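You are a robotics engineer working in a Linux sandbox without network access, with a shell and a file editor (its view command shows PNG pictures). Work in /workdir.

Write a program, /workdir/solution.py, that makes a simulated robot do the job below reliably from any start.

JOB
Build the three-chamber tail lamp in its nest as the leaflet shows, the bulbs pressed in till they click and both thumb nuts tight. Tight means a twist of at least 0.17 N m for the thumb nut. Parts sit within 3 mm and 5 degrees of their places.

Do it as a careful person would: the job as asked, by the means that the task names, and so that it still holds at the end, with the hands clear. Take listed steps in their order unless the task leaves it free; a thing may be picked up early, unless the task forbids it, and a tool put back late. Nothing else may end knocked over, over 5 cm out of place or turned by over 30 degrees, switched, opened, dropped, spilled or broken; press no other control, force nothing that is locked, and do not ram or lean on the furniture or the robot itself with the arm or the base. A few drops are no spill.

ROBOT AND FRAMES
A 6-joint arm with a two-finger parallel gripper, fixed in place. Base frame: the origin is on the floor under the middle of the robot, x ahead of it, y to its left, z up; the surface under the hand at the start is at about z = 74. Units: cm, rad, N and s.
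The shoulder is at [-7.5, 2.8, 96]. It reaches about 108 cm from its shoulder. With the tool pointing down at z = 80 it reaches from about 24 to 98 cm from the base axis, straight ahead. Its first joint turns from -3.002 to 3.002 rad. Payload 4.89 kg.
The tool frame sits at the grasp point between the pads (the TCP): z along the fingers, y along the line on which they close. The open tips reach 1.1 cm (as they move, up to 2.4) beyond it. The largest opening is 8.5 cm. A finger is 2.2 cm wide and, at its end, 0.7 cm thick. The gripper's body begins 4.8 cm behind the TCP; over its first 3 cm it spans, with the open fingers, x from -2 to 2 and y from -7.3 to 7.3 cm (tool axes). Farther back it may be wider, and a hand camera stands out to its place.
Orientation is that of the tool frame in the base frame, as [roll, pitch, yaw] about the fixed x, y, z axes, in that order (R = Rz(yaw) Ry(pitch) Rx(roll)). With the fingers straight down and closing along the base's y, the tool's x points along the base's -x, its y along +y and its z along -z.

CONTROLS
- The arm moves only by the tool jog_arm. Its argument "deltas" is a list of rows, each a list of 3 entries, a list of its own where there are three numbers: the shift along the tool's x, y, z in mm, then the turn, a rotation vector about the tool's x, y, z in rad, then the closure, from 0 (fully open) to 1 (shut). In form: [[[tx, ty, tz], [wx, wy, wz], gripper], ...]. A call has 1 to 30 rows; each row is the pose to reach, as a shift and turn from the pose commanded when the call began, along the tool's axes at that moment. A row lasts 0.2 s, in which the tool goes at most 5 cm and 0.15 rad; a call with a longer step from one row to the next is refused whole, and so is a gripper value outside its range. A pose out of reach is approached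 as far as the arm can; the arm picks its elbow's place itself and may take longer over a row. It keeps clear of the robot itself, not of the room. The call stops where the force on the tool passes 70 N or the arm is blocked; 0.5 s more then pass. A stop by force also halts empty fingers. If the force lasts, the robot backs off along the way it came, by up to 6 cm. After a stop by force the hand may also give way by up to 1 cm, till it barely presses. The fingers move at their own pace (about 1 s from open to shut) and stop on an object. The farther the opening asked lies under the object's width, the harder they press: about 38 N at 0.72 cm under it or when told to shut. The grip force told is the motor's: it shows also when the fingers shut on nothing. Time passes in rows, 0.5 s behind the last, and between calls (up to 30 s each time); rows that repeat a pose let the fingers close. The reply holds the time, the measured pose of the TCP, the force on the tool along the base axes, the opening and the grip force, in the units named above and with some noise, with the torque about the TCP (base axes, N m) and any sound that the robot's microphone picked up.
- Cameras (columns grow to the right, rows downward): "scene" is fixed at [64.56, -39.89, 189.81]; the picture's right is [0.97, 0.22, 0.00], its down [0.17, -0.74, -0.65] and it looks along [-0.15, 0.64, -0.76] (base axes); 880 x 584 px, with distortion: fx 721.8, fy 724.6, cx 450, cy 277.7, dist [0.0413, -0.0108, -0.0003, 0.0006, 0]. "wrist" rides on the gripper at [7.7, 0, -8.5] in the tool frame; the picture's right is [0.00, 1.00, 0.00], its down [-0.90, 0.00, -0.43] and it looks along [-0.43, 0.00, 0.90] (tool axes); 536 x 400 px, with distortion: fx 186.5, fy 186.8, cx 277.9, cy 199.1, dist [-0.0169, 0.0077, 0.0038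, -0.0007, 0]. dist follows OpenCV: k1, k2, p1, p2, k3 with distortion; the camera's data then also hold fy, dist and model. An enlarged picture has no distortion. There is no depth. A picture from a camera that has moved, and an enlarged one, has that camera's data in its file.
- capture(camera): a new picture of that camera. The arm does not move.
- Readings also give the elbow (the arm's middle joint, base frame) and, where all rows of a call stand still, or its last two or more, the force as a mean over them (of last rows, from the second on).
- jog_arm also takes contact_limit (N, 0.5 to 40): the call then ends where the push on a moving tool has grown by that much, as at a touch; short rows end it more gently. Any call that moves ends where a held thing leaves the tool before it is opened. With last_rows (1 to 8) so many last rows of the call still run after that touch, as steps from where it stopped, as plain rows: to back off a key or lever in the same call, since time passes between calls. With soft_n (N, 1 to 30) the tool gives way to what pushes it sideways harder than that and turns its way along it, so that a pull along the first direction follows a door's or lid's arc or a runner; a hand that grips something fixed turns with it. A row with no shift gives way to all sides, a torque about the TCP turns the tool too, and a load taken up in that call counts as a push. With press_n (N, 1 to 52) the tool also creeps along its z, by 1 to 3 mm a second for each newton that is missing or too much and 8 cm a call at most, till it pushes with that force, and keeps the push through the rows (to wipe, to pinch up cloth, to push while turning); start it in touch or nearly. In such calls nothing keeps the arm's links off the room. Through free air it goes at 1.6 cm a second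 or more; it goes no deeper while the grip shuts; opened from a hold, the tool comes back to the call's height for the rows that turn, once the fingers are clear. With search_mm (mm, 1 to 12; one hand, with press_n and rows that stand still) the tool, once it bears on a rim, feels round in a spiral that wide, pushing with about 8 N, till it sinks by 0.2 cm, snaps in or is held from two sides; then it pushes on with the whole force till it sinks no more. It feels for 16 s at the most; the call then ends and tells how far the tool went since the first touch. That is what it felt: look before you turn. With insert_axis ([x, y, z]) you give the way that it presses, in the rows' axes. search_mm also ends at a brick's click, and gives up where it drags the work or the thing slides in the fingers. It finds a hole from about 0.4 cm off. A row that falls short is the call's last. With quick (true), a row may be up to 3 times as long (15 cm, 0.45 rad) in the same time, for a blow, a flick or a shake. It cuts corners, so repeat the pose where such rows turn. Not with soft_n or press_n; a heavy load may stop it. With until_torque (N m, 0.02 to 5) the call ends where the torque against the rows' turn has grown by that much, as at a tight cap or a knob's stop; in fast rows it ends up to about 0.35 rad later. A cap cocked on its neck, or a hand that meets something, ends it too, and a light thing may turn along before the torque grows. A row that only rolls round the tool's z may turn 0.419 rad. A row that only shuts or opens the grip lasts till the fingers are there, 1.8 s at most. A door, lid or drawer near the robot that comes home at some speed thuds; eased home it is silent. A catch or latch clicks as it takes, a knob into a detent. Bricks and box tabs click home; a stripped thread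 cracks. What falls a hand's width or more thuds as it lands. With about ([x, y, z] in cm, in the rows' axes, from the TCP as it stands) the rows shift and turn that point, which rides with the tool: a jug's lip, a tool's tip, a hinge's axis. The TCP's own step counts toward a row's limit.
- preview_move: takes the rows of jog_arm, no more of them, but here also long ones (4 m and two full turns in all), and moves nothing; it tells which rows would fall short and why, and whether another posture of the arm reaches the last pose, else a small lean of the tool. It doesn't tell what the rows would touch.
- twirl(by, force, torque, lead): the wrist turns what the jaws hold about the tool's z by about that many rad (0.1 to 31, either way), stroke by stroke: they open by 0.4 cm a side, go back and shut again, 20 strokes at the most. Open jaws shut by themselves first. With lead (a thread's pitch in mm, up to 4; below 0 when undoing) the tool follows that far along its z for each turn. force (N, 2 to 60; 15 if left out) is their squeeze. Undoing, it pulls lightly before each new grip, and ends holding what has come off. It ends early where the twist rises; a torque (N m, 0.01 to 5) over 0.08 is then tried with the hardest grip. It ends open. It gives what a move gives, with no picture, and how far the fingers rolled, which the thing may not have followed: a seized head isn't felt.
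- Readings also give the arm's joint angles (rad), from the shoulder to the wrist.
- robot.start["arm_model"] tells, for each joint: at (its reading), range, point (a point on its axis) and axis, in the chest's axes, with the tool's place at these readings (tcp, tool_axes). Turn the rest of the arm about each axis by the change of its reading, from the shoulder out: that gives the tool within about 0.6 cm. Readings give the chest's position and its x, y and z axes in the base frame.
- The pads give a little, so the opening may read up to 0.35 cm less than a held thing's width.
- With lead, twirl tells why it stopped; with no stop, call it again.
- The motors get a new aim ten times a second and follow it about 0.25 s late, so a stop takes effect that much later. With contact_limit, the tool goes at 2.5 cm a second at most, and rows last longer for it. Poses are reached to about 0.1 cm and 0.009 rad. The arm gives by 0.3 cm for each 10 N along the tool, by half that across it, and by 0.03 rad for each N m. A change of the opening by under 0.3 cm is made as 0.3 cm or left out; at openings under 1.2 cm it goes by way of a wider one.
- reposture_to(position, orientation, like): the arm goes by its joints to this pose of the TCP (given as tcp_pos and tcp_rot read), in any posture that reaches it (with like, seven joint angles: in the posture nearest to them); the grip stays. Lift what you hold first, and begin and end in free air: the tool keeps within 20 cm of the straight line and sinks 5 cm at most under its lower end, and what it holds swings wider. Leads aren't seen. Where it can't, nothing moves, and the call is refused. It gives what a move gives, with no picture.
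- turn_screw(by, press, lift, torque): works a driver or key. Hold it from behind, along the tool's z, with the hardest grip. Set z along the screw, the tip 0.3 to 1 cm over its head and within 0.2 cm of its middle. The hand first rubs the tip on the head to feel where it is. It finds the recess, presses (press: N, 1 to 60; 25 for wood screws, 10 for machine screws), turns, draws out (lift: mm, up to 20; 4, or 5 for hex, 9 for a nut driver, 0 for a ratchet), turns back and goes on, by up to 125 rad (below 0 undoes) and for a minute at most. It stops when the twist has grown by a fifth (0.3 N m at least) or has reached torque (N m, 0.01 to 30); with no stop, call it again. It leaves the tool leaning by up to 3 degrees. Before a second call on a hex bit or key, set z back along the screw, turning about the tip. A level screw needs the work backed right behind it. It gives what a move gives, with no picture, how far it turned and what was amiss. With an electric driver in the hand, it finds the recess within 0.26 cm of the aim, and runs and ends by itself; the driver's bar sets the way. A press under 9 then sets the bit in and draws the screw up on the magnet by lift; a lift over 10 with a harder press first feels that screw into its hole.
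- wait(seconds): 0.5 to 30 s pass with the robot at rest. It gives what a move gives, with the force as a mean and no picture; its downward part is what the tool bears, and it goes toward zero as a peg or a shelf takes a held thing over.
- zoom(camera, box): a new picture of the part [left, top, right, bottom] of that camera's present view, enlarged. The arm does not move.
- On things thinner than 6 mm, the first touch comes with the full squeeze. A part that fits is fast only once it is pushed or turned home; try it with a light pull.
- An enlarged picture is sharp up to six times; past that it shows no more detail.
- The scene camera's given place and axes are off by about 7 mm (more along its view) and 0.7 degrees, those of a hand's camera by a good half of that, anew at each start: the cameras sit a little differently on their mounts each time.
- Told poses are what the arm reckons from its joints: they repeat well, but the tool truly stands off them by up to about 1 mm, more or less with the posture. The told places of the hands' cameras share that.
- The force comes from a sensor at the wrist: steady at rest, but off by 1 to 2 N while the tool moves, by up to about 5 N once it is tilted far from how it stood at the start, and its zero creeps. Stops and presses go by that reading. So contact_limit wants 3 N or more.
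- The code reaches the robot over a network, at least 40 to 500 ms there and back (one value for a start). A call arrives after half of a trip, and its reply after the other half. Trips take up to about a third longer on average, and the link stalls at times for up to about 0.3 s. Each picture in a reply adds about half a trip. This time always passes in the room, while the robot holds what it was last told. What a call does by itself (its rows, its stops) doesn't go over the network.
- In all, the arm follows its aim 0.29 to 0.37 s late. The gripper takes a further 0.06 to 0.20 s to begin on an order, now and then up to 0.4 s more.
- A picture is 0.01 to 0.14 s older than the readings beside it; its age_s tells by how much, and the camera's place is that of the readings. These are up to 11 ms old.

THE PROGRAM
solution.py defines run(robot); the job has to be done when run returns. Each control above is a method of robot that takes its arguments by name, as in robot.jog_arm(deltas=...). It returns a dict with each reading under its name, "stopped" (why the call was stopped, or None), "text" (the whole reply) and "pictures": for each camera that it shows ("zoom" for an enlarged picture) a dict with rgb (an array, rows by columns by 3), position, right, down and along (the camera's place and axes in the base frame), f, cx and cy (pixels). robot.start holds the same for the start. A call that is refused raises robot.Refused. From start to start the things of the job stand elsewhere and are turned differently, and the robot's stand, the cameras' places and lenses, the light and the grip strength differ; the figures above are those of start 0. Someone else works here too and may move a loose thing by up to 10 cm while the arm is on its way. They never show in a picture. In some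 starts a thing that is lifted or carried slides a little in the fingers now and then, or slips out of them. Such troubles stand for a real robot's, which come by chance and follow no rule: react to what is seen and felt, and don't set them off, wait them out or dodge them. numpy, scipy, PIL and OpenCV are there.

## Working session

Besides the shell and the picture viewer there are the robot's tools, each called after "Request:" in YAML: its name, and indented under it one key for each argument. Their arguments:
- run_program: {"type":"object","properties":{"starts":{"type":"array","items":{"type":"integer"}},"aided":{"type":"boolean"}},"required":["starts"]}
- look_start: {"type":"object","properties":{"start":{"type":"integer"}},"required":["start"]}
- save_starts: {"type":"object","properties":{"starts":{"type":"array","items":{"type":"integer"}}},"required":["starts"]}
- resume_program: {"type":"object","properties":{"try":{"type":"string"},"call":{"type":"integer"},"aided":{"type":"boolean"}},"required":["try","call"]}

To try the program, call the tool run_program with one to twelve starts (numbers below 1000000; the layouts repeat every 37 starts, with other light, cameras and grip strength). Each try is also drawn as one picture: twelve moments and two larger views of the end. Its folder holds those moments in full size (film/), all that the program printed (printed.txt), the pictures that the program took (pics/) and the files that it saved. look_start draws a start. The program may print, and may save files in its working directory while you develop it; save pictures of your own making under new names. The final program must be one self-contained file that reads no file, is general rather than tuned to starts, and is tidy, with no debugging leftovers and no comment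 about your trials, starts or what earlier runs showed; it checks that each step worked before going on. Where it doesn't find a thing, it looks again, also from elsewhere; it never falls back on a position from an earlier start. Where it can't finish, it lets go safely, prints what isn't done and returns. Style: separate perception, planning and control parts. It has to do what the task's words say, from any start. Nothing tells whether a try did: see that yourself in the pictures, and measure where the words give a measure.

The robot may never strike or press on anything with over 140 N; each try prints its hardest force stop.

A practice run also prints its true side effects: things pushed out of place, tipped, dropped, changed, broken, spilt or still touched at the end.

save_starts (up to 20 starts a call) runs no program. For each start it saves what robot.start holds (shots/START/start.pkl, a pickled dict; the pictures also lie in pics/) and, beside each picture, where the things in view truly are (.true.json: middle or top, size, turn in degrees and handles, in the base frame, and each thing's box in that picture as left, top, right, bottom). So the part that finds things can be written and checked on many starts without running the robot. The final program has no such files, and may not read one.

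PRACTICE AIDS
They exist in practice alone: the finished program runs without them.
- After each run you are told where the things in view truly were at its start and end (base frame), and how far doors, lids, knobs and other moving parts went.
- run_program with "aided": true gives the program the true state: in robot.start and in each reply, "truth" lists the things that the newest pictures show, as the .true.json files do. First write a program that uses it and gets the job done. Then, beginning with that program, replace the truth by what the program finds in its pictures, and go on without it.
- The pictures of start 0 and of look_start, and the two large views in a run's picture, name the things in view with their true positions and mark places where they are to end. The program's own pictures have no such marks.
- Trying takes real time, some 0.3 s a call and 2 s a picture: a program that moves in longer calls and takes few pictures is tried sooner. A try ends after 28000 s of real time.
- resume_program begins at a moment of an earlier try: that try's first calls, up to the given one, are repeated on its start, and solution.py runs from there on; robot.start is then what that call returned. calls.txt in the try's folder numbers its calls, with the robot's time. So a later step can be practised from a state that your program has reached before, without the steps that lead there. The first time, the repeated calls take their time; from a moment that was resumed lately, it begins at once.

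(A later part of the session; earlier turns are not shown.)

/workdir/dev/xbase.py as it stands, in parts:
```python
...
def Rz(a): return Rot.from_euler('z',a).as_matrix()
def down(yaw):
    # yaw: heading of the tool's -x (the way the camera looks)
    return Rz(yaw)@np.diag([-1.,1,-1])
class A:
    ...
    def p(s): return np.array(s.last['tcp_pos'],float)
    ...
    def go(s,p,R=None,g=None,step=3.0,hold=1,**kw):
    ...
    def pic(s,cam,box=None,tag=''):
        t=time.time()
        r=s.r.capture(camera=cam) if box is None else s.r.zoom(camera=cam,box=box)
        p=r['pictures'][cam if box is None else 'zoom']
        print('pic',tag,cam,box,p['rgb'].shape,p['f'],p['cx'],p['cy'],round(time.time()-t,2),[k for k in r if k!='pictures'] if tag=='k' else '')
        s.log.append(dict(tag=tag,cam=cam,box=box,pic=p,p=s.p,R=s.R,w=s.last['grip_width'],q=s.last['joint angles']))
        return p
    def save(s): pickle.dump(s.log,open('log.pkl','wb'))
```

View /workdir/dev/v.png

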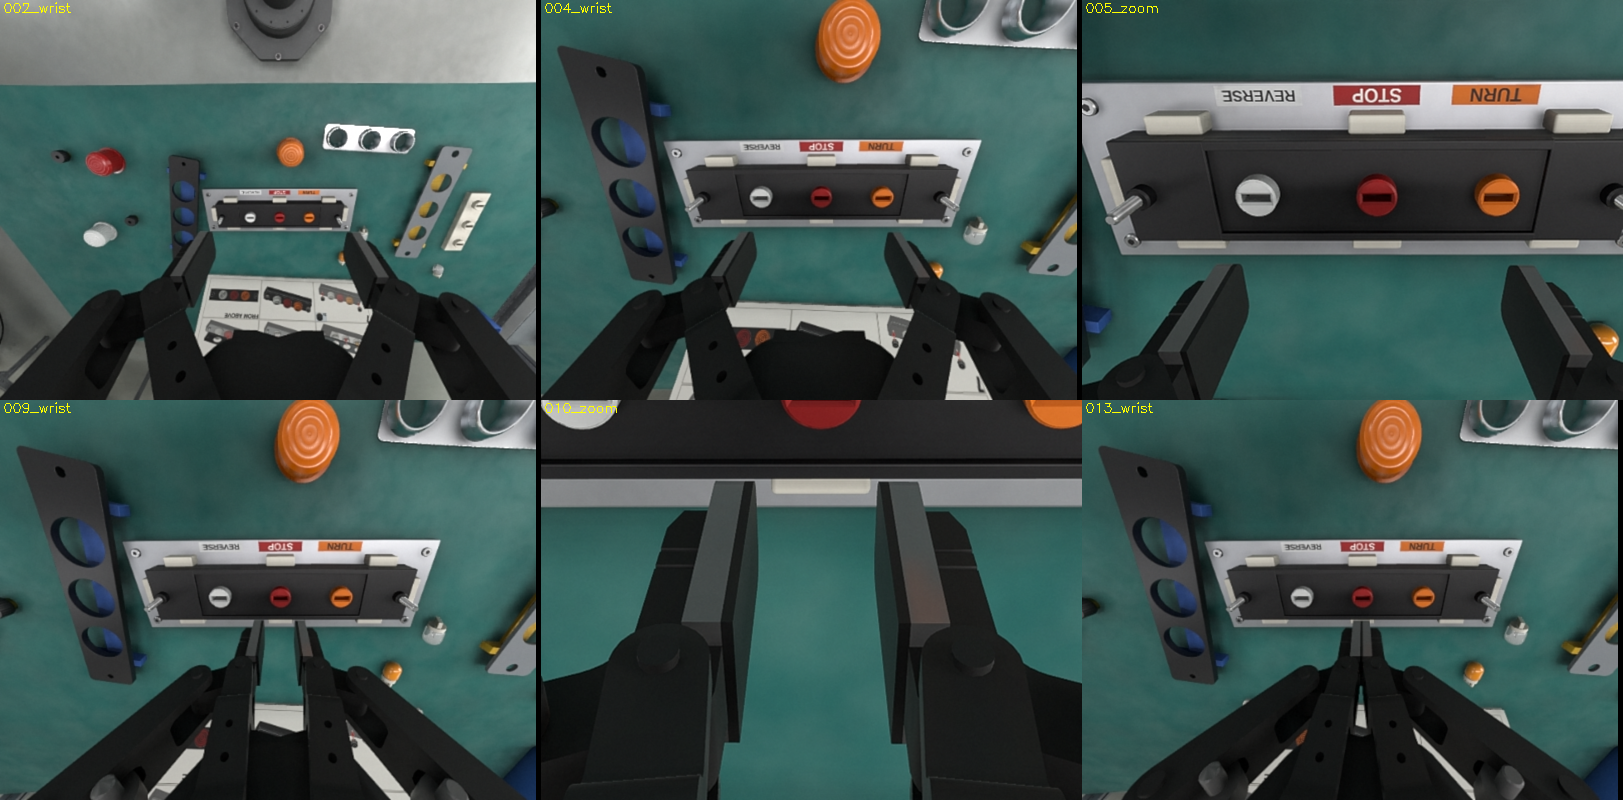

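View /workdir/dev/v2.png

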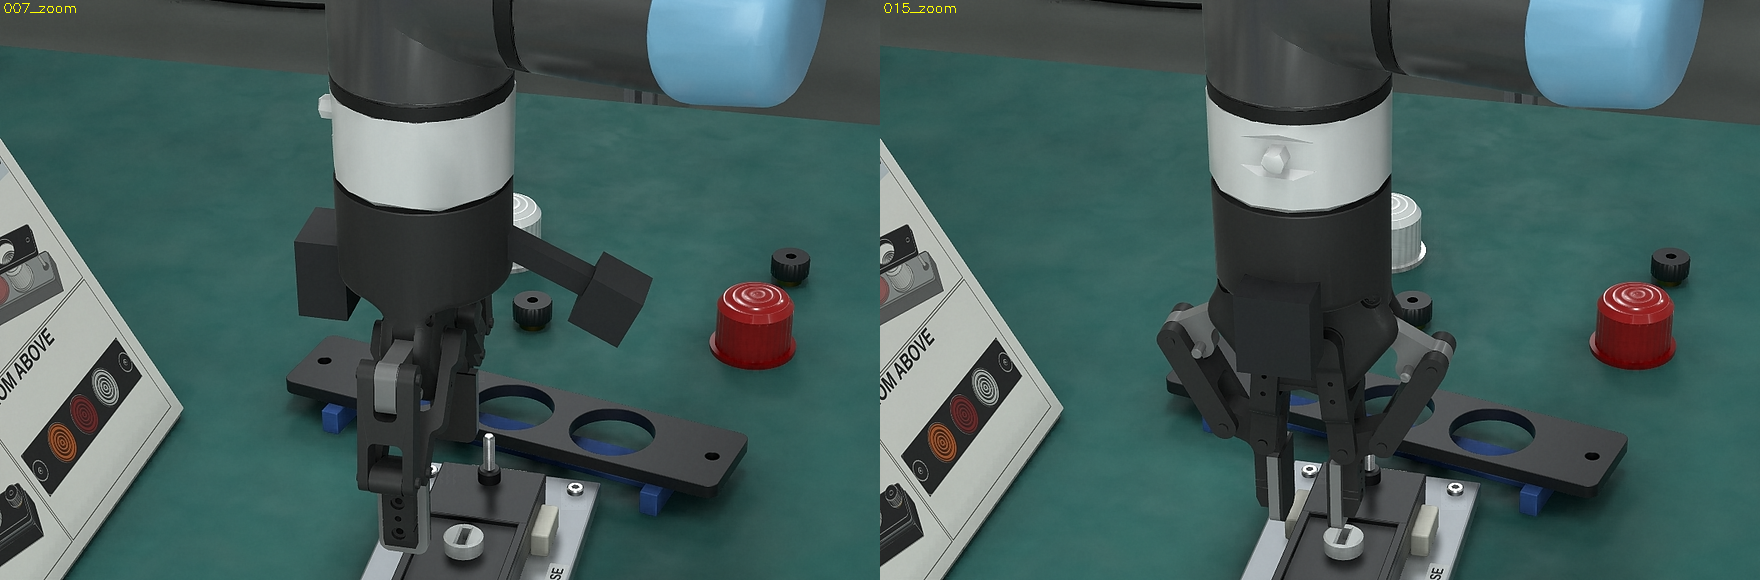

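```bash
cd /workdir; cat >> dev/xbase.py <<'E'
def proj(c,X):
    d=np.array(X)-c['position']; z=d@c['along']
    return c['cx']+c['f']*(d@c['right'])/z, c['cy']+c['f']*(d@c['down'])/z
CAMP=np.array([7.7,0,-8.5])
def wcam(a):
    R=a.R
    return dict(position=a.p+R@CAMP,right=R@[0,1,0],down=R@[-0.9035,0,-0.4286],along=R@[-0.4286,0,0.9035],f=186.5,cx=277.9,cy=199.1)
def wzoom(a,X,z,tag):
    u,v=proj(wcam(a),X); w=268/z; h=200/z
    u=np.clip(u,w,536-w); v=np.clip(v,h,400-h)
    return a.pic('wrist',[int(round(u-w)),int(round(v-h)),int(round(u+w)),int(round(v+h))],tag)
def szoom(a,X,z,tag):
    u,v=proj(a.r.start['pictures']['scene'],X); w=440/z; h=292/z
    u=np.clip(u,w,880-w); v=np.clip(v,h,584-h)
    return a.pic('scene',[int(round(u-w)),int(round(v-h)),int(round(u+w)),int(round(v+h))],tag)
def Ry(a): return Rot.from_euler('y',a).as_matrix()
def Rx(a): return Rot.from_euler('x',a).as_matrix()
def hv(y): return np.array([np.cos(y),np.sin(y),0])
E
cat dev/xbase.py > solution.py; cat >> solution.py <<'E'
def run(robot):
    a=A(robot)
    TT=robot.start['truth']
    T={t['name']:t for t in TT}
    T['bulb rack']=dict(centre=[18,76.7,75],yaw=-45)
    h=T['lamp housing']
    c=np.array(h['centre']); yaw=np.radians(45)
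    f=hv(yaw); l=hv(yaw+np.pi/2)
    for n,t in T.items():
        if 'bulb' in n or 'nut' in n or 'lens' in n or 'refl' in n: szoom(a,t['centre'],6,'s '+n)
    szoom(a,c+l*11,6,'s stud')
    szoom(a,c,3,'s nest')
    a.go(c-12*f+[0,0,24],down(yaw))
    for dy,off,hh,tilt in [(0,0,8,0),(0,7,8,0),(0,0,16,0),(1.5,0,8,0),(1.5,6,14,0),(0.7,0,8,0),(-0.7,0,8,0),(-1.5,0,8,0),(-1.5,6,14,0),(0,-4,7,0.5),(0,-6,4,0.8)]:
        R=Rz(yaw+dy)@Ry(-tilt)@down(0)
        a.go(c+hv(yaw+dy)*off+[0,0,hh],R)
        a.pic('wrist',tag='nest')
        wzoom(a,c,2,'nest')
        wzoom(a,c,6,'sock')
        if tilt or off==7:
            wzoom(a,c+l*11.5+[0,0,1],6,'stud')
    a.go(c+[0,0,10],down(yaw))
    a.go(c+l*11.5+7*f+[0,0,6],down(yaw)); wzoom(a,c+l*11.5,4,'stud top')
    a.go(c+[0,0,10],down(yaw))
    items=[(t['name'],t) for t in TT if t['name'] in('triple reflector','lamp gasket','orange wedge bulb','clear wedge bulb')]+[('bulb rack',T['bulb rack'])]+[(n,T[n]) for n in('orange lens','lamp bezel','red lens','thumb nut')]
    for n,t in items:
        X=np.array(t['centre']); y=np.arctan2(X[1],X[0])
        zz={'triple reflector':2,'lamp gasket':1.3,'lamp bezel':1.3,'bulb rack':2}.get(n,4 if 'lens' in n else 6)
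        a.go([*a.p[:2],85]); 
        top=X+hv(y)*5; top[2]=82
        if 'bulb' in n: top=X+hv(y)*1; top[2]=80
        a.go([*top[:2],85],down(y)); a.go(top)
        wzoom(a,X,zz,n)
        ob=X-hv(y)*7; ob[2]=82
        a.go(ob,Rz(y)@Ry(-0.6)@down(0))
        wzoom(a,X,zz*1.2 if zz<5 else 6,n)
        if n in('triple reflector','bulb rack'): wzoom(a,X,6,n)
    a.save()
E
```

```text
(no output)
```

Request:
run_program:
  starts: [7]
  aided: true

```text
start 7: the program ran to its end; ended at 123 s after 124 calls; force stops 0; side effects: none; picture: runs/004_start7/film.png
truly, at the start (base frame, cm): triple reflector middle [23.0, 46.4, 74.8], turned 132.0 degrees; lamp gasket middle [22.4, 66.8, 75.6], turned 40.0 degrees; lamp bezel middle [60.2, 31.3, 75.8], turned 33.0 degrees; orange lens middle [34.8, 37.8, 75.8], turned -147.0 degrees; red lens middle [60.9, 13.9, 75.8], turned 16.0 degrees; white lens middle [78.5, 20.1, 75.8], turned -36.0 degrees; orange wedge bulb middle [43.4, 65.5, 75.0], turned 134.0 degrees; clear wedge bulb middle [35.8, 62.9, 75.0], turned -32.0 degrees; clear wedge bulb middle [28.8, 86.2, 75.0], turned 149.0 degrees; thumb nut middle [66.1, 7.1, 74.8], turned 127.0 degrees; thumb nut middle [70.2, 23.5, 74.8], turned 126.0 degrees; lamp housing middle [45.2, 45.3, 77.5], turned -45.0 degrees; blue parts rest middle [60.2, 31.3, 74.7], turned -57.0 degrees; leaflet middle [65.4, 67.7, 87.3], turned -48.0 degrees
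truly, at the end (base frame, cm): triple reflector middle [23.0, 46.4, 74.8], turned 132.0 degrees; lamp gasket middle [22.4, 66.8, 75.6], turned 40.0 degrees; lamp bezel middle [60.2, 31.3, 75.8], turned 33.0 degrees; orange lens middle [34.8, 37.8, 75.8], turned -147.0 degrees; red lens middle [60.9, 13.9, 75.8], turned 16.0 degrees; white lens middle [78.5, 20.1, 75.8], turned -36.0 degrees; orange wedge bulb middle [43.4, 65.5, 75.0], turned 134.0 degrees; clear wedge bulb middle [35.8, 62.9, 75.0], turned -32.0 degrees; clear wedge bulb middle [28.8, 86.2, 75.0], turned 149.0 degrees; thumb nut middle [66.1, 7.1, 74.8], turned 127.0 degrees; thumb nut middle [70.2, 23.5, 74.8], turned 126.0 degrees; blue parts rest middle [60.2, 31.3, 74.7], turned -57.0 degrees; lamp housing middle [45.2, 45.3, 77.5], turned -45.0 degrees
2] [0.1, -0.1, 0.2] 8.52 None [] 1.02 97.0
pic orange lens wrist [210, 100, 344, 200] (396, 536, 3) 729.3 271.2 391.9 0.47 
go [30.06 32.65 82.  ] -> [30.05, 32.69, 82.06] [-3.14, 0.601, -2.316] Rerr [ 0.0022 -0.001   0.0009] [-1.6, 0.2, -0.7] 8.52 None [] 0.86 99.2
pic orange lens wrist [222, 170, 334, 254] (396, 536, 3) 877.9 267.1 137.6 0.51 
go [30.05 32.69 85.  ] -> [30.05, 32.64, 84.94] [-3.14, 0.601, -2.318] Rerr [0.0011 0.     0.0016] [-1.4, 0.1, -1.3] 8.52 None [] 0.56 100.6
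go [64.64 33.61 85.  ] -> [64.6, 33.69, 84.96] [3.141, 0.002, -2.659] Rerr [-0.0006 -0.002  -0.0031] [-0.2, -0.3, -0.4] 8.52 None [] 1.44 104.0
go [64.64 33.61 82.  ] -> [64.68, 33.66, 82.06] [-3.14, 0.004, -2.659] Rerr [ 0.0022 -0.002   0.    ] [0.2, -0.5, -0.1] 8.52 None [] 0.87 105.2
pic lamp bezel wrist [72, 0, 484, 308] (396, 536, 3) 236.7 267.2 257.8 0.51 
go [53.99 28.07 82.  ] -> [54.02, 28.05, 82.05] [-3.138, 0.593, -2.66] Rerr [ 0.0024  0.007  -0.0018] [-1.4, 0.0, -1.0] 8.52 None [] 0.82 107.4
pic lamp bezel wrist [107, 85, 450, 341] (396, 536, 3) 285.9 266.3 178.6 0.54 
go [54.02 28.05 85.  ] -> [54.01, 28.05, 84.97] [-3.138, 0.593, -2.66] Rerr [0. 0. 0.] [-1.5, 0.3, -1.3] 8.52 None [] 0.51 108.8
go [65.77 15.01 85.  ] -> [65.74, 14.94, 85.04] [3.14, 0.005, -2.918] Rerr [-0.0016 -0.005   0.0008] [-0.2, -0.2, -0.5] 8.52 None [] 0.86 111.0
go [65.77 15.01 82.  ] -> [65.79, 15.07, 81.96] [3.14, 0.003, -2.918] Rerr [0.    0.002 0.   ] [-0.1, -0.3, 0.2] 8.52 None [] 0.93 112.4
pic red lens wrist [210, 99, 344, 199] (396, 536, 3) 728.8 271.2 395.8 0.44 
go [54.08 12.34 82.  ] -> [54.03, 12.32, 82.08] [3.14, 0.597, -2.918] Rerr [-0.0011  0.003   0.0007] [-0.7, 0.2, -0.3] 8.52 None [] 0.77 114.6
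pic red lens wrist [222, 171, 334, 254] (396, 536, 3) 888.5 267.3 134.5 0.46 
go [54.03 12.32 85.  ] -> [54.05, 12.36, 84.93] [3.14, 0.597, -2.918] Rerr [0. 0. 0.] [-1.0, -0.1, -0.9] 8.52 None [] 0.51 116.0
go [74.94 25.09 85.  ] -> [74.89, 25.1, 85.02] [-3.138, 0.004, -2.815] Rerr [ 0.0036 -0.004  -0.0036] [-0.1, -0.5, -0.4] 8.52 None [] 1.09 118.8
go [74.94 25.09 82.  ] -> [75.0, 25.04, 82.02] [-3.138, 0.005, -2.815] Rerr [-0.    -0.001  0.   ] [0.2, -0.3, 0.1] 8.52 None [] 0.92 120.1
pic thumb nut wrist [235, 113, 324, 179] (396, 536, 3) 1105.3 258.0 514.8 0.46 
go [63.56 21.28 82.  ] -> [63.49, 21.33, 82.08] [3.14, 0.595, -2.824] Rerr [0.0015 0.005  0.0045] [-1.2, -0.2, -0.5] 8.52 None [] 0.77 122.4
pic thumb nut wrist [233, 171, 322, 238] (396, 536, 3) 1101.3 270.1 166.3 0.45
```

```bash
cd /workdir; cat > dev/ml.py <<'E'
import sys, cv2, numpy as np, pickle
# ml.py log.pkl out cols height idx...
L=pickle.load(open(sys.argv[1],'rb'))
if len(sys.argv)==2:
    print([(i,l['tag'],int(l['pic']['f'])) for i,l in enumerate(L)]); sys.exit()
out,cols,h=sys.argv[2],int(sys.argv[3]),int(sys.argv[4])
idx=[int(i) for i in sys.argv[5:]]
ims=[np.ascontiguousarray(L[i]['pic']['rgb'][...,::-1]) for i in idx]
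ims=[cv2.resize(i,(int(i.shape[1]*h/i.shape[0]),h),interpolation=cv2.INTER_AREA if i.shape[0]>h else cv2.INTER_CUBIC) for i in ims]
for i,f in zip(ims,idx): cv2.putText(i,str(f),(3,12),0,0.45,(0,255,255),1)
w=max(i.shape[1] for i in ims)
ims=[np.pad(i,((0,0),(0,w-i.shape[1]),(0,0))) for i in ims]
while len(ims)%cols: ims.append(ims[0]*0)
cv2.imwrite(out,np.vstack([np.hstack(ims[i:i+cols]) for i in range(0,len(ims),cols)]))
E
python3 dev/ml.py runs/004_start7/log.pkl
```

```text
[(0, 's triple reflector', 4565), (1, 's orange lens', 4514), (2, 's red lens', 4557), (3, 's white lens', 4549), (4, 's orange wedge bulb', 4561), (5, 's clear wedge bulb', 4525), (6, 's thumb nut', 4569), (7, 's bulb rack', 4567), (8, 's stud', 4546), (9, 's nest', 2268), (10, 'nest', 186), (11, 'nest', 365), (12, 'sock', 1107), (13, 'nest', 186), (14, 'nest', 362), (15, 'sock', 1081), (16, 'stud', 1070), (17, 'nest', 186), (18, 'nest', 364), (19, 'sock', 1105), (20, 'nest', 186), (21, 'nest', 365), (22, 'sock', 1099), (23, 'nest', 186), (24, 'nest', 362), (25, 'sock', 1082), (26, 'nest', 186), (27, 'nest', 365), (28, 'sock', 1099), (29, 'nest', 186), (30, 'nest', 365), (31, 'sock', 1099), (32, 'nest', 186), (33, 'nest', 365), (34, 'sock', 1099), (35, 'nest', 186), (36, 'nest', 362), (37, 'sock', 1082), (38, 'nest', 186), (39, 'nest', 365), (40, 'sock', 1116), (41, 'stud', 1089), (42, 'nest', 186), (43, 'nest', 366), (44, 'sock', 1102), (45, 'stud', 1090), (46, 'stud top', 724), (47, 'triple reflector', 363), (48, 'triple reflector', 439), (49, 'triple reflector', 1101), (50, 'lamp gasket', 236), (51, 'lamp gasket', 284), (52, 'orange wedge bulb', 1101), (53, 'orange wedge bulb', 1101), (54, 'clear wedge bulb', 1101), (55, 'clear wedge bulb', 1101), (56, 'clear wedge bulb', 1117), (57, 'clear wedge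 bulb', 1101), (58, 'bulb rack', 365), (59, 'bulb rack', 439), (60, 'bulb rack', 1101), (61, 'orange lens', 729), (62, 'orange lens', 877), (63, 'lamp bezel', 236), (64, 'lamp bezel', 285), (65, 'red lens', 728), (66, 'red lens', 888), (67, 'thumb nut', 1105), (68, 'thumb nut', 1101)]
```

```bash
cd /workdir; L=runs/004_start7/log.pkl; python3 dev/ml.py $L dev/v.png 3 396 52 53 54 55 56 57 15 44 60; python3 dev/ml.py $L dev/v2.png 3 396 47 48 49 50 61 62 67 68 45
```

```text
(no output)
```

View /workdir/dev/v.png

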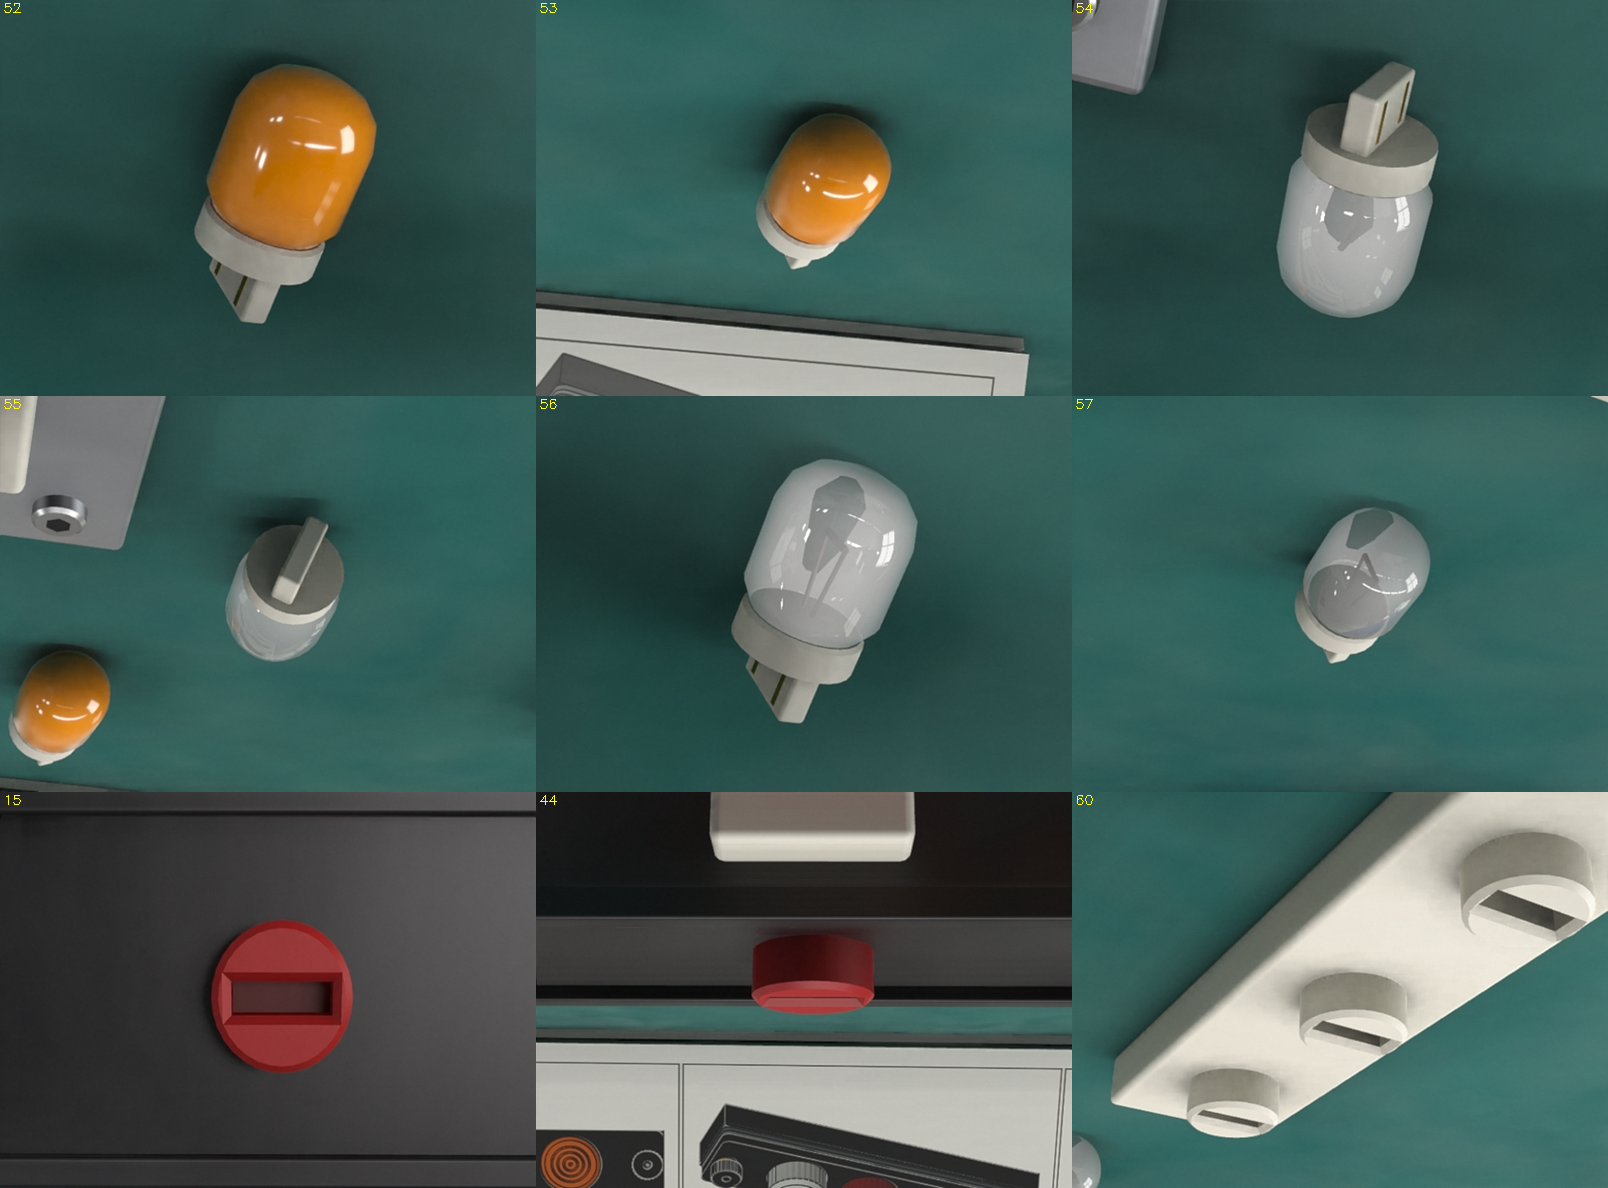

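View /workdir/dev/v2.png

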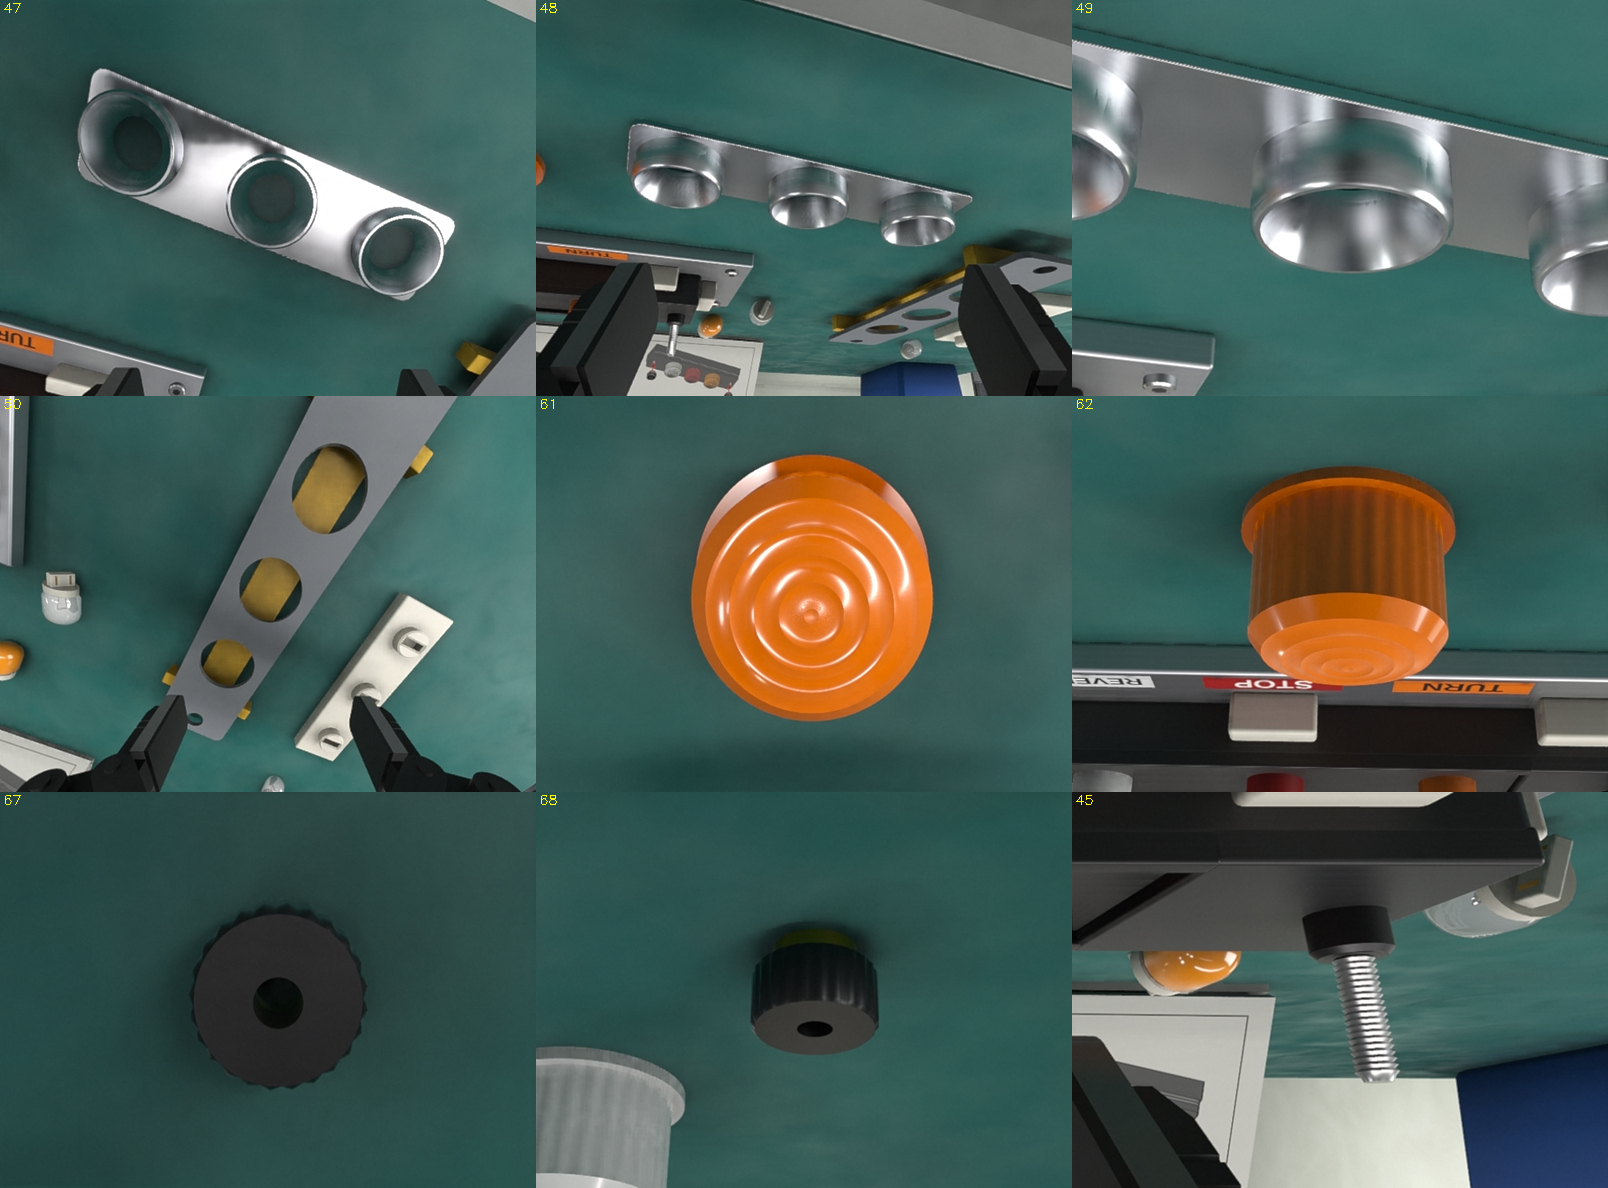

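```bash
cd /workdir; cat > dev/g0.py <<'E'
import numpy as np, cv2, pickle
from scipy.spatial.transform import Rotation as Rot
from scipy.optimize import least_squares
def Rz(a): return np.array([[np.cos(a),-np.sin(a),0],[np.sin(a),np.cos(a),0],[0,0,1]])
class V:
    def __init__(s,l):
        p=l['pic']; s.rgb=p['rgb']; s.f=p['f']; s.c=np.array([p['cx'],p['cy']]); s.l=l
        s.fy=p.get('fy',s.f)
        if 'dist' in p and p['dist'] is not None:
            K=np.array([[s.f,0,s.c[0]],[0,s.fy,s.c[1]],[0,0,1]]); s.rgb=cv2.undistort(s.rgb,K,np.array(p['dist'],float))
        s.R0=Rot.from_matrix(np.c_[p['right'],p['down'],p['along']]).as_matrix(); s.t0=np.array(p['position'],float)
        s.img=cv2.GaussianBlur(s.rgb.astype(np.float32),(0,0),0.7); s.set(np.zeros(6))
    def set(s,d,off=0):
        s.R=s.R0@Rot.from_rotvec(d[3:]).as_matrix(); s.t=s.t0+s.R0@d[:3]+off; return s
    def proj(s,P):
        q=(P-s.t)@s.R; return q[...,:2]/np.maximum(q[...,2:],0.1)*[s.f,s.fy]+s.c
    def ray(s,uv): 
        uv=np.array(uv,float); return np.concatenate([(uv-s.c)/[s.f,s.fy],np.ones(uv.shape[:-1]+(1,))],-1)@s.R.T
    def plane(s,uv,z):
        r=s.ray(uv); return s.t+r*((z-s.t[2])/r[...,2:])
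    def rect(s,c,yaw,size,sc):
        x,y=np.meshgrid(np.arange(-size[0]/2,size[0]/2,1/sc),-np.arange(-size[1]/2,size[1]/2,1/sc))
        P=np.stack([x,y,0*x],-1)@Rz(yaw).T+c
        uv=s.proj(P).astype(np.float32)
        return cv2.remap(s.rgb,uv[...,0],uv[...,1],cv2.INTER_CUBIC)
    def search(s,P,T,reach):
        uv=s.proj(P); t=s.proj(P+0.01*T)-uv; t/=np.linalg.norm(t,axis=1)[:,None]+1e-9; n=np.c_[t[:,1],-t[:,0]]
        k=np.arange(-reach-1,reach+1.01,0.5)
        g=(uv[:,None]+n[:,None]*k[None,:,None]).astype(np.float32)
        pr=cv2.remap(s.img,g[...,0],g[...,1],cv2.INTER_LINEAR)
        gr=np.linalg.norm(pr[:,2:]-pr[:,:-2],axis=2); kk=k[1:-1]
        sc=gr*np.exp(-0.5*(kk/reach)**2*1.5)
        pk=(gr[:,1:-1]>=gr[:,2:])&(gr[:,1:-1]>=gr[:,:-2])
        i=np.argmax(sc[:,1:-1]*pk,1)+1; r=np.arange(len(i))
        a,b,c=gr[r,i-1],gr[r,i],gr[r,i+1]
        d=kk[i]+0.5*np.clip(0.5*(a-c)/(a-2*b+c-1e-6),-1,1)
        h,w=s.img.shape[:2]
        ok=(b>3)&pk[r,i-1]&(g[...,0].min(1)>1)&(g[...,0].max(1)<w-2)&(g[...,1].min(1)>1)&(g[...,1].max(1)<h-2)
        return uv+n*d[:,None],n,ok
    def draw(s,P,k=2,im=None):
        if im is None: im=cv2.resize(np.ascontiguousarray(s.rgb[...,::-1]),None,fx=k,fy=k,interpolation=cv2.INTER_CUBIC)
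        for u in (s.proj(P)+0.5)*k-0.5:
            if np.abs(u).max()<5000: cv2.circle(im,(int(u[0]*8),int(u[1]*8)),8,(255,0,255),-1,cv2.LINE_AA,3)
        return im
def circ(c,r,n=36):
    a=np.arange(n)*2*np.pi/n
    return np.c_[np.cos(a),np.sin(a),0*a]*r+c, np.c_[-np.sin(a),np.cos(a),0*a]
def seg(a,b,n=8,m=0.1):
    a,b=np.array(a,float),np.array(b,float); t=np.linspace(m,1-m,n)[:,None]
    return a+(b-a)*t,np.tile((b-a)/np.linalg.norm(b-a),(n,1))
def rect(c,L,W,n=8,m=3,mm=0.12):
    q=np.array([[-L,-W,0],[L,-W,0],[L,W,0],[-L,W,0]])/2+c
    return cat([seg(q[i],q[(i+1)%4],n if i%2==0 else m,mm) for i in range(4)])
def cat(l): return np.vstack([a for a,b in l]),np.vstack([b for a,b in l])
def load(f): return [V(l) for l in pickle.load(open(f,'rb'))]
E
cat > dev/g1.py <<'E'
from g0 import *
W=load('../runs/004_start7/log.pkl')
c=np.array([45.25,45.25,75.0]); yaw=-np.pi/4
ims=[W[13].rect(c,yaw,(34,13),45),W[14].rect(c+[0,0,3],yaw,(34,7),45),W[46].rect(c+[0,0,2.4],yaw,(34,9),45)]
for im in ims:
    for x in range(-16,17,2): cv2.line(im,(int((x+17)*45),0),(int((x+17)*45),10),(255,255,0),1); cv2.putText(im,str(x),(int((x+17)*45),22),0,0.4,(255,255,0))
    h=im.shape[0]
    for y in range(-6,7): cv2.line(im,(0,int(h/2-y*45)),(10,int(h/2-y*45)),(255,255,0),1); cv2.putText(im,str(y),(12,int(h/2-y*45)),0,0.4,(255,255,0))
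cv2.imwrite('v.png',np.vstack(ims)[...,::-1])
E
cd dev; python3 g1.py
```

```text
(no output)
```

View /workdir/dev/v.png

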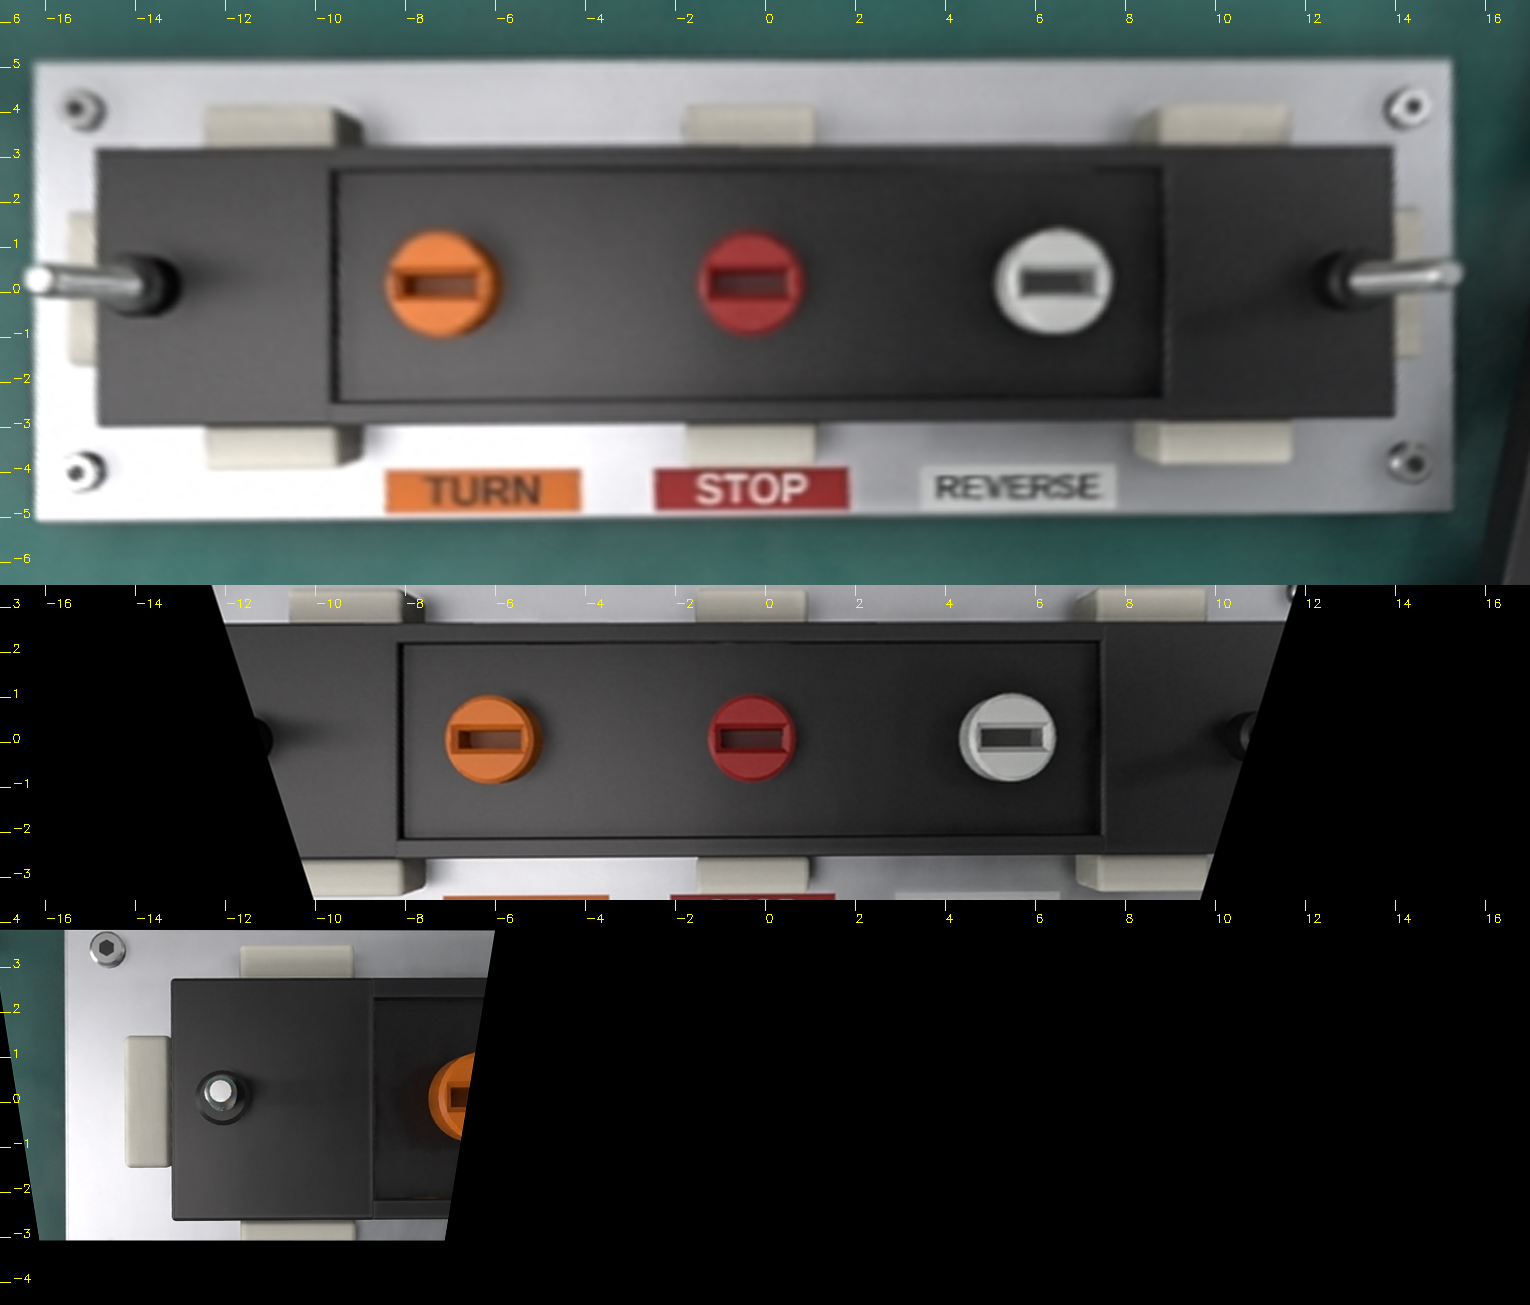

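```bash
cd /workdir/dev; cat > g2.py <<'E'
from g0 import *
W=load('../runs/004_start7/log.pkl')
idx=[10,11,12,13,14,15,17,18,19,20,21,22,23,24,25,26,27,28,29,30,31,32,33,34,35,36,37,38,39,40,46]
names='dx dy dz rx ry rz x y z yaw L W ll lw ly sp sr sz hz ml mw mz ssp'.split()
x0=np.array([0.2,0,0,0,0,0,45.25,45.25,75,-np.pi/4,32,10.4,4.4,1.0,-4.5,6,1.0,2.6,2.0,1.7,0.7,2.7,6])
def model(x,v,local_cam):
    p=dict(zip(names,x)); l=[rect([0,0,0],p['L'],p['W'],14,5,0.05)]
    for s in(-1,0):
        l.append(seg([s*p['sp']-p['ll']/2,p['ly']-p['lw']/2,0],[s*p['sp']+p['ll']/2,p['ly']-p['lw']/2,0],5))
        for e in(-1,1): l.append(seg([s*p['sp']+e*p['ll']/2,p['ly']-p['lw']/2,0],[s*p['sp']+e*p['ll']/2,p['ly'],0],3,0.3))
    for s in(-1,0,1):
        P,T=circ([s*p['ssp'],0,p['sz']],p['sr'],32)
        nrm=(P-[s*p['ssp'],0,p['sz']]); d=local_cam-P; d/=np.linalg.norm(d,axis=1)[:,None]
        k=(nrm*d).sum(1)/p['sr']<-0.0
        l.append((P[v.keep.setdefault(s,k)],T[v.keep[s]]))
    for e in(-1,1):
        if v.keep.setdefault(('h',e),local_cam[1]*e<2.8):
            for a,b in((-8,-2),(2,8)): l.append(seg([a,e*2.8,p['hz']],[b,e*2.8,p['hz']],5))
    return cat(l)
def world(x,v,off=0):
    v.set(x[:6],off); R=Rz(x[9]); P,T=model(x,v,(v.t-x[6:9])@R); return P@R.T+x[6:9],T@R.T
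VV=[W[i] for i in idx]
x=x0.copy()
for it,(reach,fmax) in enumerate([(8,200),(6,200),(4,200),(3,400),(4,400),(8,1200),(4,1200),(3,1200)]):
    S=[]
    for v in VV:
        if v.f>fmax: continue
        v.keep={}; P,T=world(x,v); S.append((v,*v.search(P,T,reach)))
    def res(x):
        r=[(((v.proj(world(x,v)[0])-uv)*n).sum(1))[ok]*(186/v.f)**0.5 for v,uv,n,ok in S]
        return np.concatenate(r+[(x-x0)*0.05])
    o=least_squares(res,x,loss='cauchy',f_scale=max(0.4,reach/8),x_scale='jac',max_nfev=15); x=o.x
    print(reach,np.median(np.abs(o.fun)).round(3))
print({n:round(float(a),4) for n,a in zip(names,x)})
for v,uv,n,ok in S:
    P=world(x,v)[0]
    def r(d): return (((v.set(x[:6],d).proj(P)-uv)*n).sum(1))[ok]
    o=least_squares(r,np.zeros(3),loss='cauchy',f_scale=0.5)
    print(W.index(v),int(v.f),np.round(o.x*10,2),'mm',np.median(np.abs(r(0*o.x))).round(2),np.median(np.abs(o.fun)).round(2),np.round(v.l['q'][-1],1))
np.save('cal7.npy',x)
ims=[W[i].draw(world(x,W[i])[0],1.5) for i in(11,14,24,39)]
cv2.imwrite('v.png',np.vstack([np.hstack(ims[:2]),np.hstack(ims[2:])]))
E
time python3 g2.py
```

```text
8 0.273
6 0.203
4 0.183
3 0.202
4 0.211
8 0.239
4 0.23
3 0.226
{'dx': 0.052, 'dy': -0.0343, 'dz': -0.2765, 'rx': -0.0014, 'ry': -0.0099, 'rz': -0.0019, 'x': 45.1074, 'y': 45.3883, 'z': 74.956, 'yaw': -0.7833, 'L': 31.9521, 'W': 10.2744, 'll': 4.2658, 'lw': -2.3485, 'ly': -6.316, 'sp': 7.1601, 'sr': 0.9919, 'sz': 2.7554, 'hz': 2.1593, 'ml': 1.7, 'mw': 0.7, 'mz': 2.7, 'ssp': 6.0067}
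10 186 [ 0.16  0.29 -0.33] mm 0.12 0.1 -0.1
11 365 [-0.29 -0.17 -0.16] mm 0.6 0.16 -0.1
12 1107 [ 0.57  0.62 -2.13] mm 1.39 0.11 -0.1
13 186 [0.11 0.07 0.06] mm 0.2 0.16 -0.1
14 362 [-0.06 -0.09  0.16] mm 0.29 0.29 -0.1
15 1081 [ 0.05 -0.04 -1.82] mm 0.81 0.11 -0.1
17 186 [ 0.14  0.7  -0.1 ] mm 0.38 0.11 -0.1
18 364 [ 0.15 -0.08  0.14] mm 0.15 0.12 -0.1
19 1105 [-0.14 -0.27  0.98] mm 0.39 0.22 -0.1
20 186 [-0.19  0.2   0.16] mm 0.22 0.19 -1.7
21 365 [0.06 0.06 0.17] mm 0.25 0.21 -1.7
22 1099 [0.24 0.01 0.56] mm 0.97 0.14 -1.7
23 186 [-0.29 -0.07  0.04] mm 0.28 0.22 -1.6
24 362 [0.04 0.05 0.27] mm 0.2 0.19 -1.6
25 1082 [ 0.24 -0.26  2.29] mm 0.46 0.26 -1.6
26 186 [ 0.03  0.19 -0.14] mm 0.13 0.15 -0.9
27 365 [-0.01 -0.13 -0.05] mm 0.28 0.19 -0.9
28 1099 [ 0.01 -0.13 -0.06] mm 0.74 0.3 -0.9
29 186 [0.29 0.35 0.1 ] mm 0.37 0.09 0.6
30 365 [-0.15  0.03  0.26] mm 0.26 0.18 0.6
31 1099 [ 0.9   0.08 -1.98] mm 0.82 0.09 0.6
32 186 [ 0.19 -0.04  0.27] mm 0.22 0.14 1.3
33 365 [-0.32  0.11  0.45] mm 0.29 0.22 1.3
34 1099 [-0.69  0.21  0.82] mm 1.23 0.21 1.3
35 186 [0.36 0.05 0.49] mm 0.31 0.18 1.2
36 362 [0.1  0.   0.39] mm 0.18 0.17 1.2
37 1082 [-0.51  0.27  2.1 ] mm 1.39 0.3 1.2
38 186 [ 0.56  0.8  -0.36] mm 0.25 0.24 -0.2
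39 365 [ 0.18  0.23 -0.32] mm 0.3 0.23 -0.2
40 1116 [ 0.08 -0.05 -0.08] mm 0.81 0.87 -0.2
46 724 [-0.16 -0.01  0.64] mm 1.11 0.05 0.0
real	0m15.904s
user	0m20.523s
sys	0m0.360s
```

```bash
cd /workdir/dev; sed -i "s/names='dx dy dz rx ry rz x y z yaw L W ll lw ly sp sr sz hz ml mw mz ssp'/names='dx dy dz rx ry rz x y z yaw L W ll lw ly sp sr sz hz fu fv zu zv ssp'/; s/^x0=.*/x0=np.array([0.05,-0.03,-0.27,-0.0014,-0.01,-0.002,45.11,45.39,74.96,-0.7833,32,10.3,4.4,1.0,-4.5,6,1.0,2.75,2.16,0,0,0,0,6])/; s/    v.set(x\[:6\],off); R=Rz/    v.c=np.array([v.l['pic']['cx'],v.l['pic']['cy']])+(x[19:21] if v.f<200 else x[21:23]); v.set(x[:6],off); R=Rz/; s/\[(8,200),(6,200),(4,200),(3,400),(4,400),(8,1200),(4,1200),(3,1200)\]/[(2,400),(2,400),(4,1200),(3,1200)]/" g2.py; python3 g2.py | cut -c1-600
```

```text
2 0.163
2 0.178
4 0.195
3 0.193
{'dx': 0.0507, 'dy': -0.047, 'dz': -0.2857, 'rx': -0.0015, 'ry': -0.0108, 'rz': -0.002, 'x': 45.1111, 'y': 45.3832, 'z': 75.0247, 'yaw': -0.7832, 'L': 31.8758, 'W': 10.2473, 'll': 4.3886, 'lw': -1.0007, 'ly': -5.4988, 'sp': 6.0139, 'sr': 0.9972, 'sz': 2.6859, 'hz': 2.1113, 'fu': -0.3277, 'fv': -0.3767, 'zu': -0.2577, 'zv': -0.2004, 'ssp': 6.006}
10 186 [ 0.11  0.1  -0.44] mm 0.19 0.14 -0.1
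11 365 [-0.17 -0.04 -0.23] mm 0.38 0.13 -0.1
12 1107 [ 0.4   0.53 -1.53] mm 1.04 0.11 -0.1
13 186 [ 0.05 -0.12  0.07] mm 0.16 0.14 -0.1
14 362 [ 0.05 -0.   -0.04] mm 0.25 0.2 -0.1
15 1081 [ 0.07  0.03 -0.99] mm 0.37 0.13 -0.1
17 186 [ 0.01  0.36 -0.33] mm 0.16 0.12 -0.1
18 364 [0.15 0.02 0.1 ] mm 0.18 0.14 -0.1
19 1105 [-0.05 -0.05  0.73] mm 0.61 0.16 -0.1
20 186 [ 0.08  0.08 -0.  ] mm 0.19 0.2 -1.7
21 365 [0.01 0.01 0.09] mm 0.25 0.27 -1.7
22 1099 [ 0.2  -0.14  0.83] mm 0.84 0.17 -1.7
23 186 [-0.02 -0.11  0.14] mm 0.25 0.23 -1.6
24 362 [ 0.05 -0.04  0.34] mm 0.21 0.19 -1.6
25 1082 [-0.15 -0.03 -0.08] mm 0.62 0.16 -1.6
26 186 [ 0.2   0.07 -0.27] mm 0.16 0.14 -0.9
27 365 [ 0.04 -0.04 -0.11] mm 0.17 0.13 -0.9
28 1099 [-0.07  0.02 -0.14] mm 0.19 0.22 -0.9
29 186 [0.16 0.22 0.02] mm 0.21 0.12 0.6
30 365 [-0.04  0.09  0.27] mm 0.28 0.16 0.6
31 1099 [ 0.71  0.14 -1.34] mm 0.34 0.17 0.6
32 186 [-0.06 -0.01  0.18] mm 0.2 0.19 1.3
33 365 [-0.22  0.06  0.47] mm 0.31 0.21 1.3
34 1099 [-0.36  0.1   0.57] mm 0.8 0.25 1.3
35 186 [0.07 0.   0.37] mm 0.25 0.22 1.2
36 362 [ 0.13 -0.02  0.44] mm 0.22 0.21 1.2
37 1082 [-0.02 -0.03 -0.59] mm 0.42 0.17 1.2
38 186 [ 0.15  0.1  -0.22] mm 0.3 0.24 -0.2
39 365 [ 0.43  0.54 -0.44] mm 0.26 0.34 -0.2
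40 1116 [-0.44 -0.47  0.52] mm 0.62 0.42 -0.2
46 724 [ 0.07 -0.07  0.76] mm 0.62 0.03 0.0
```

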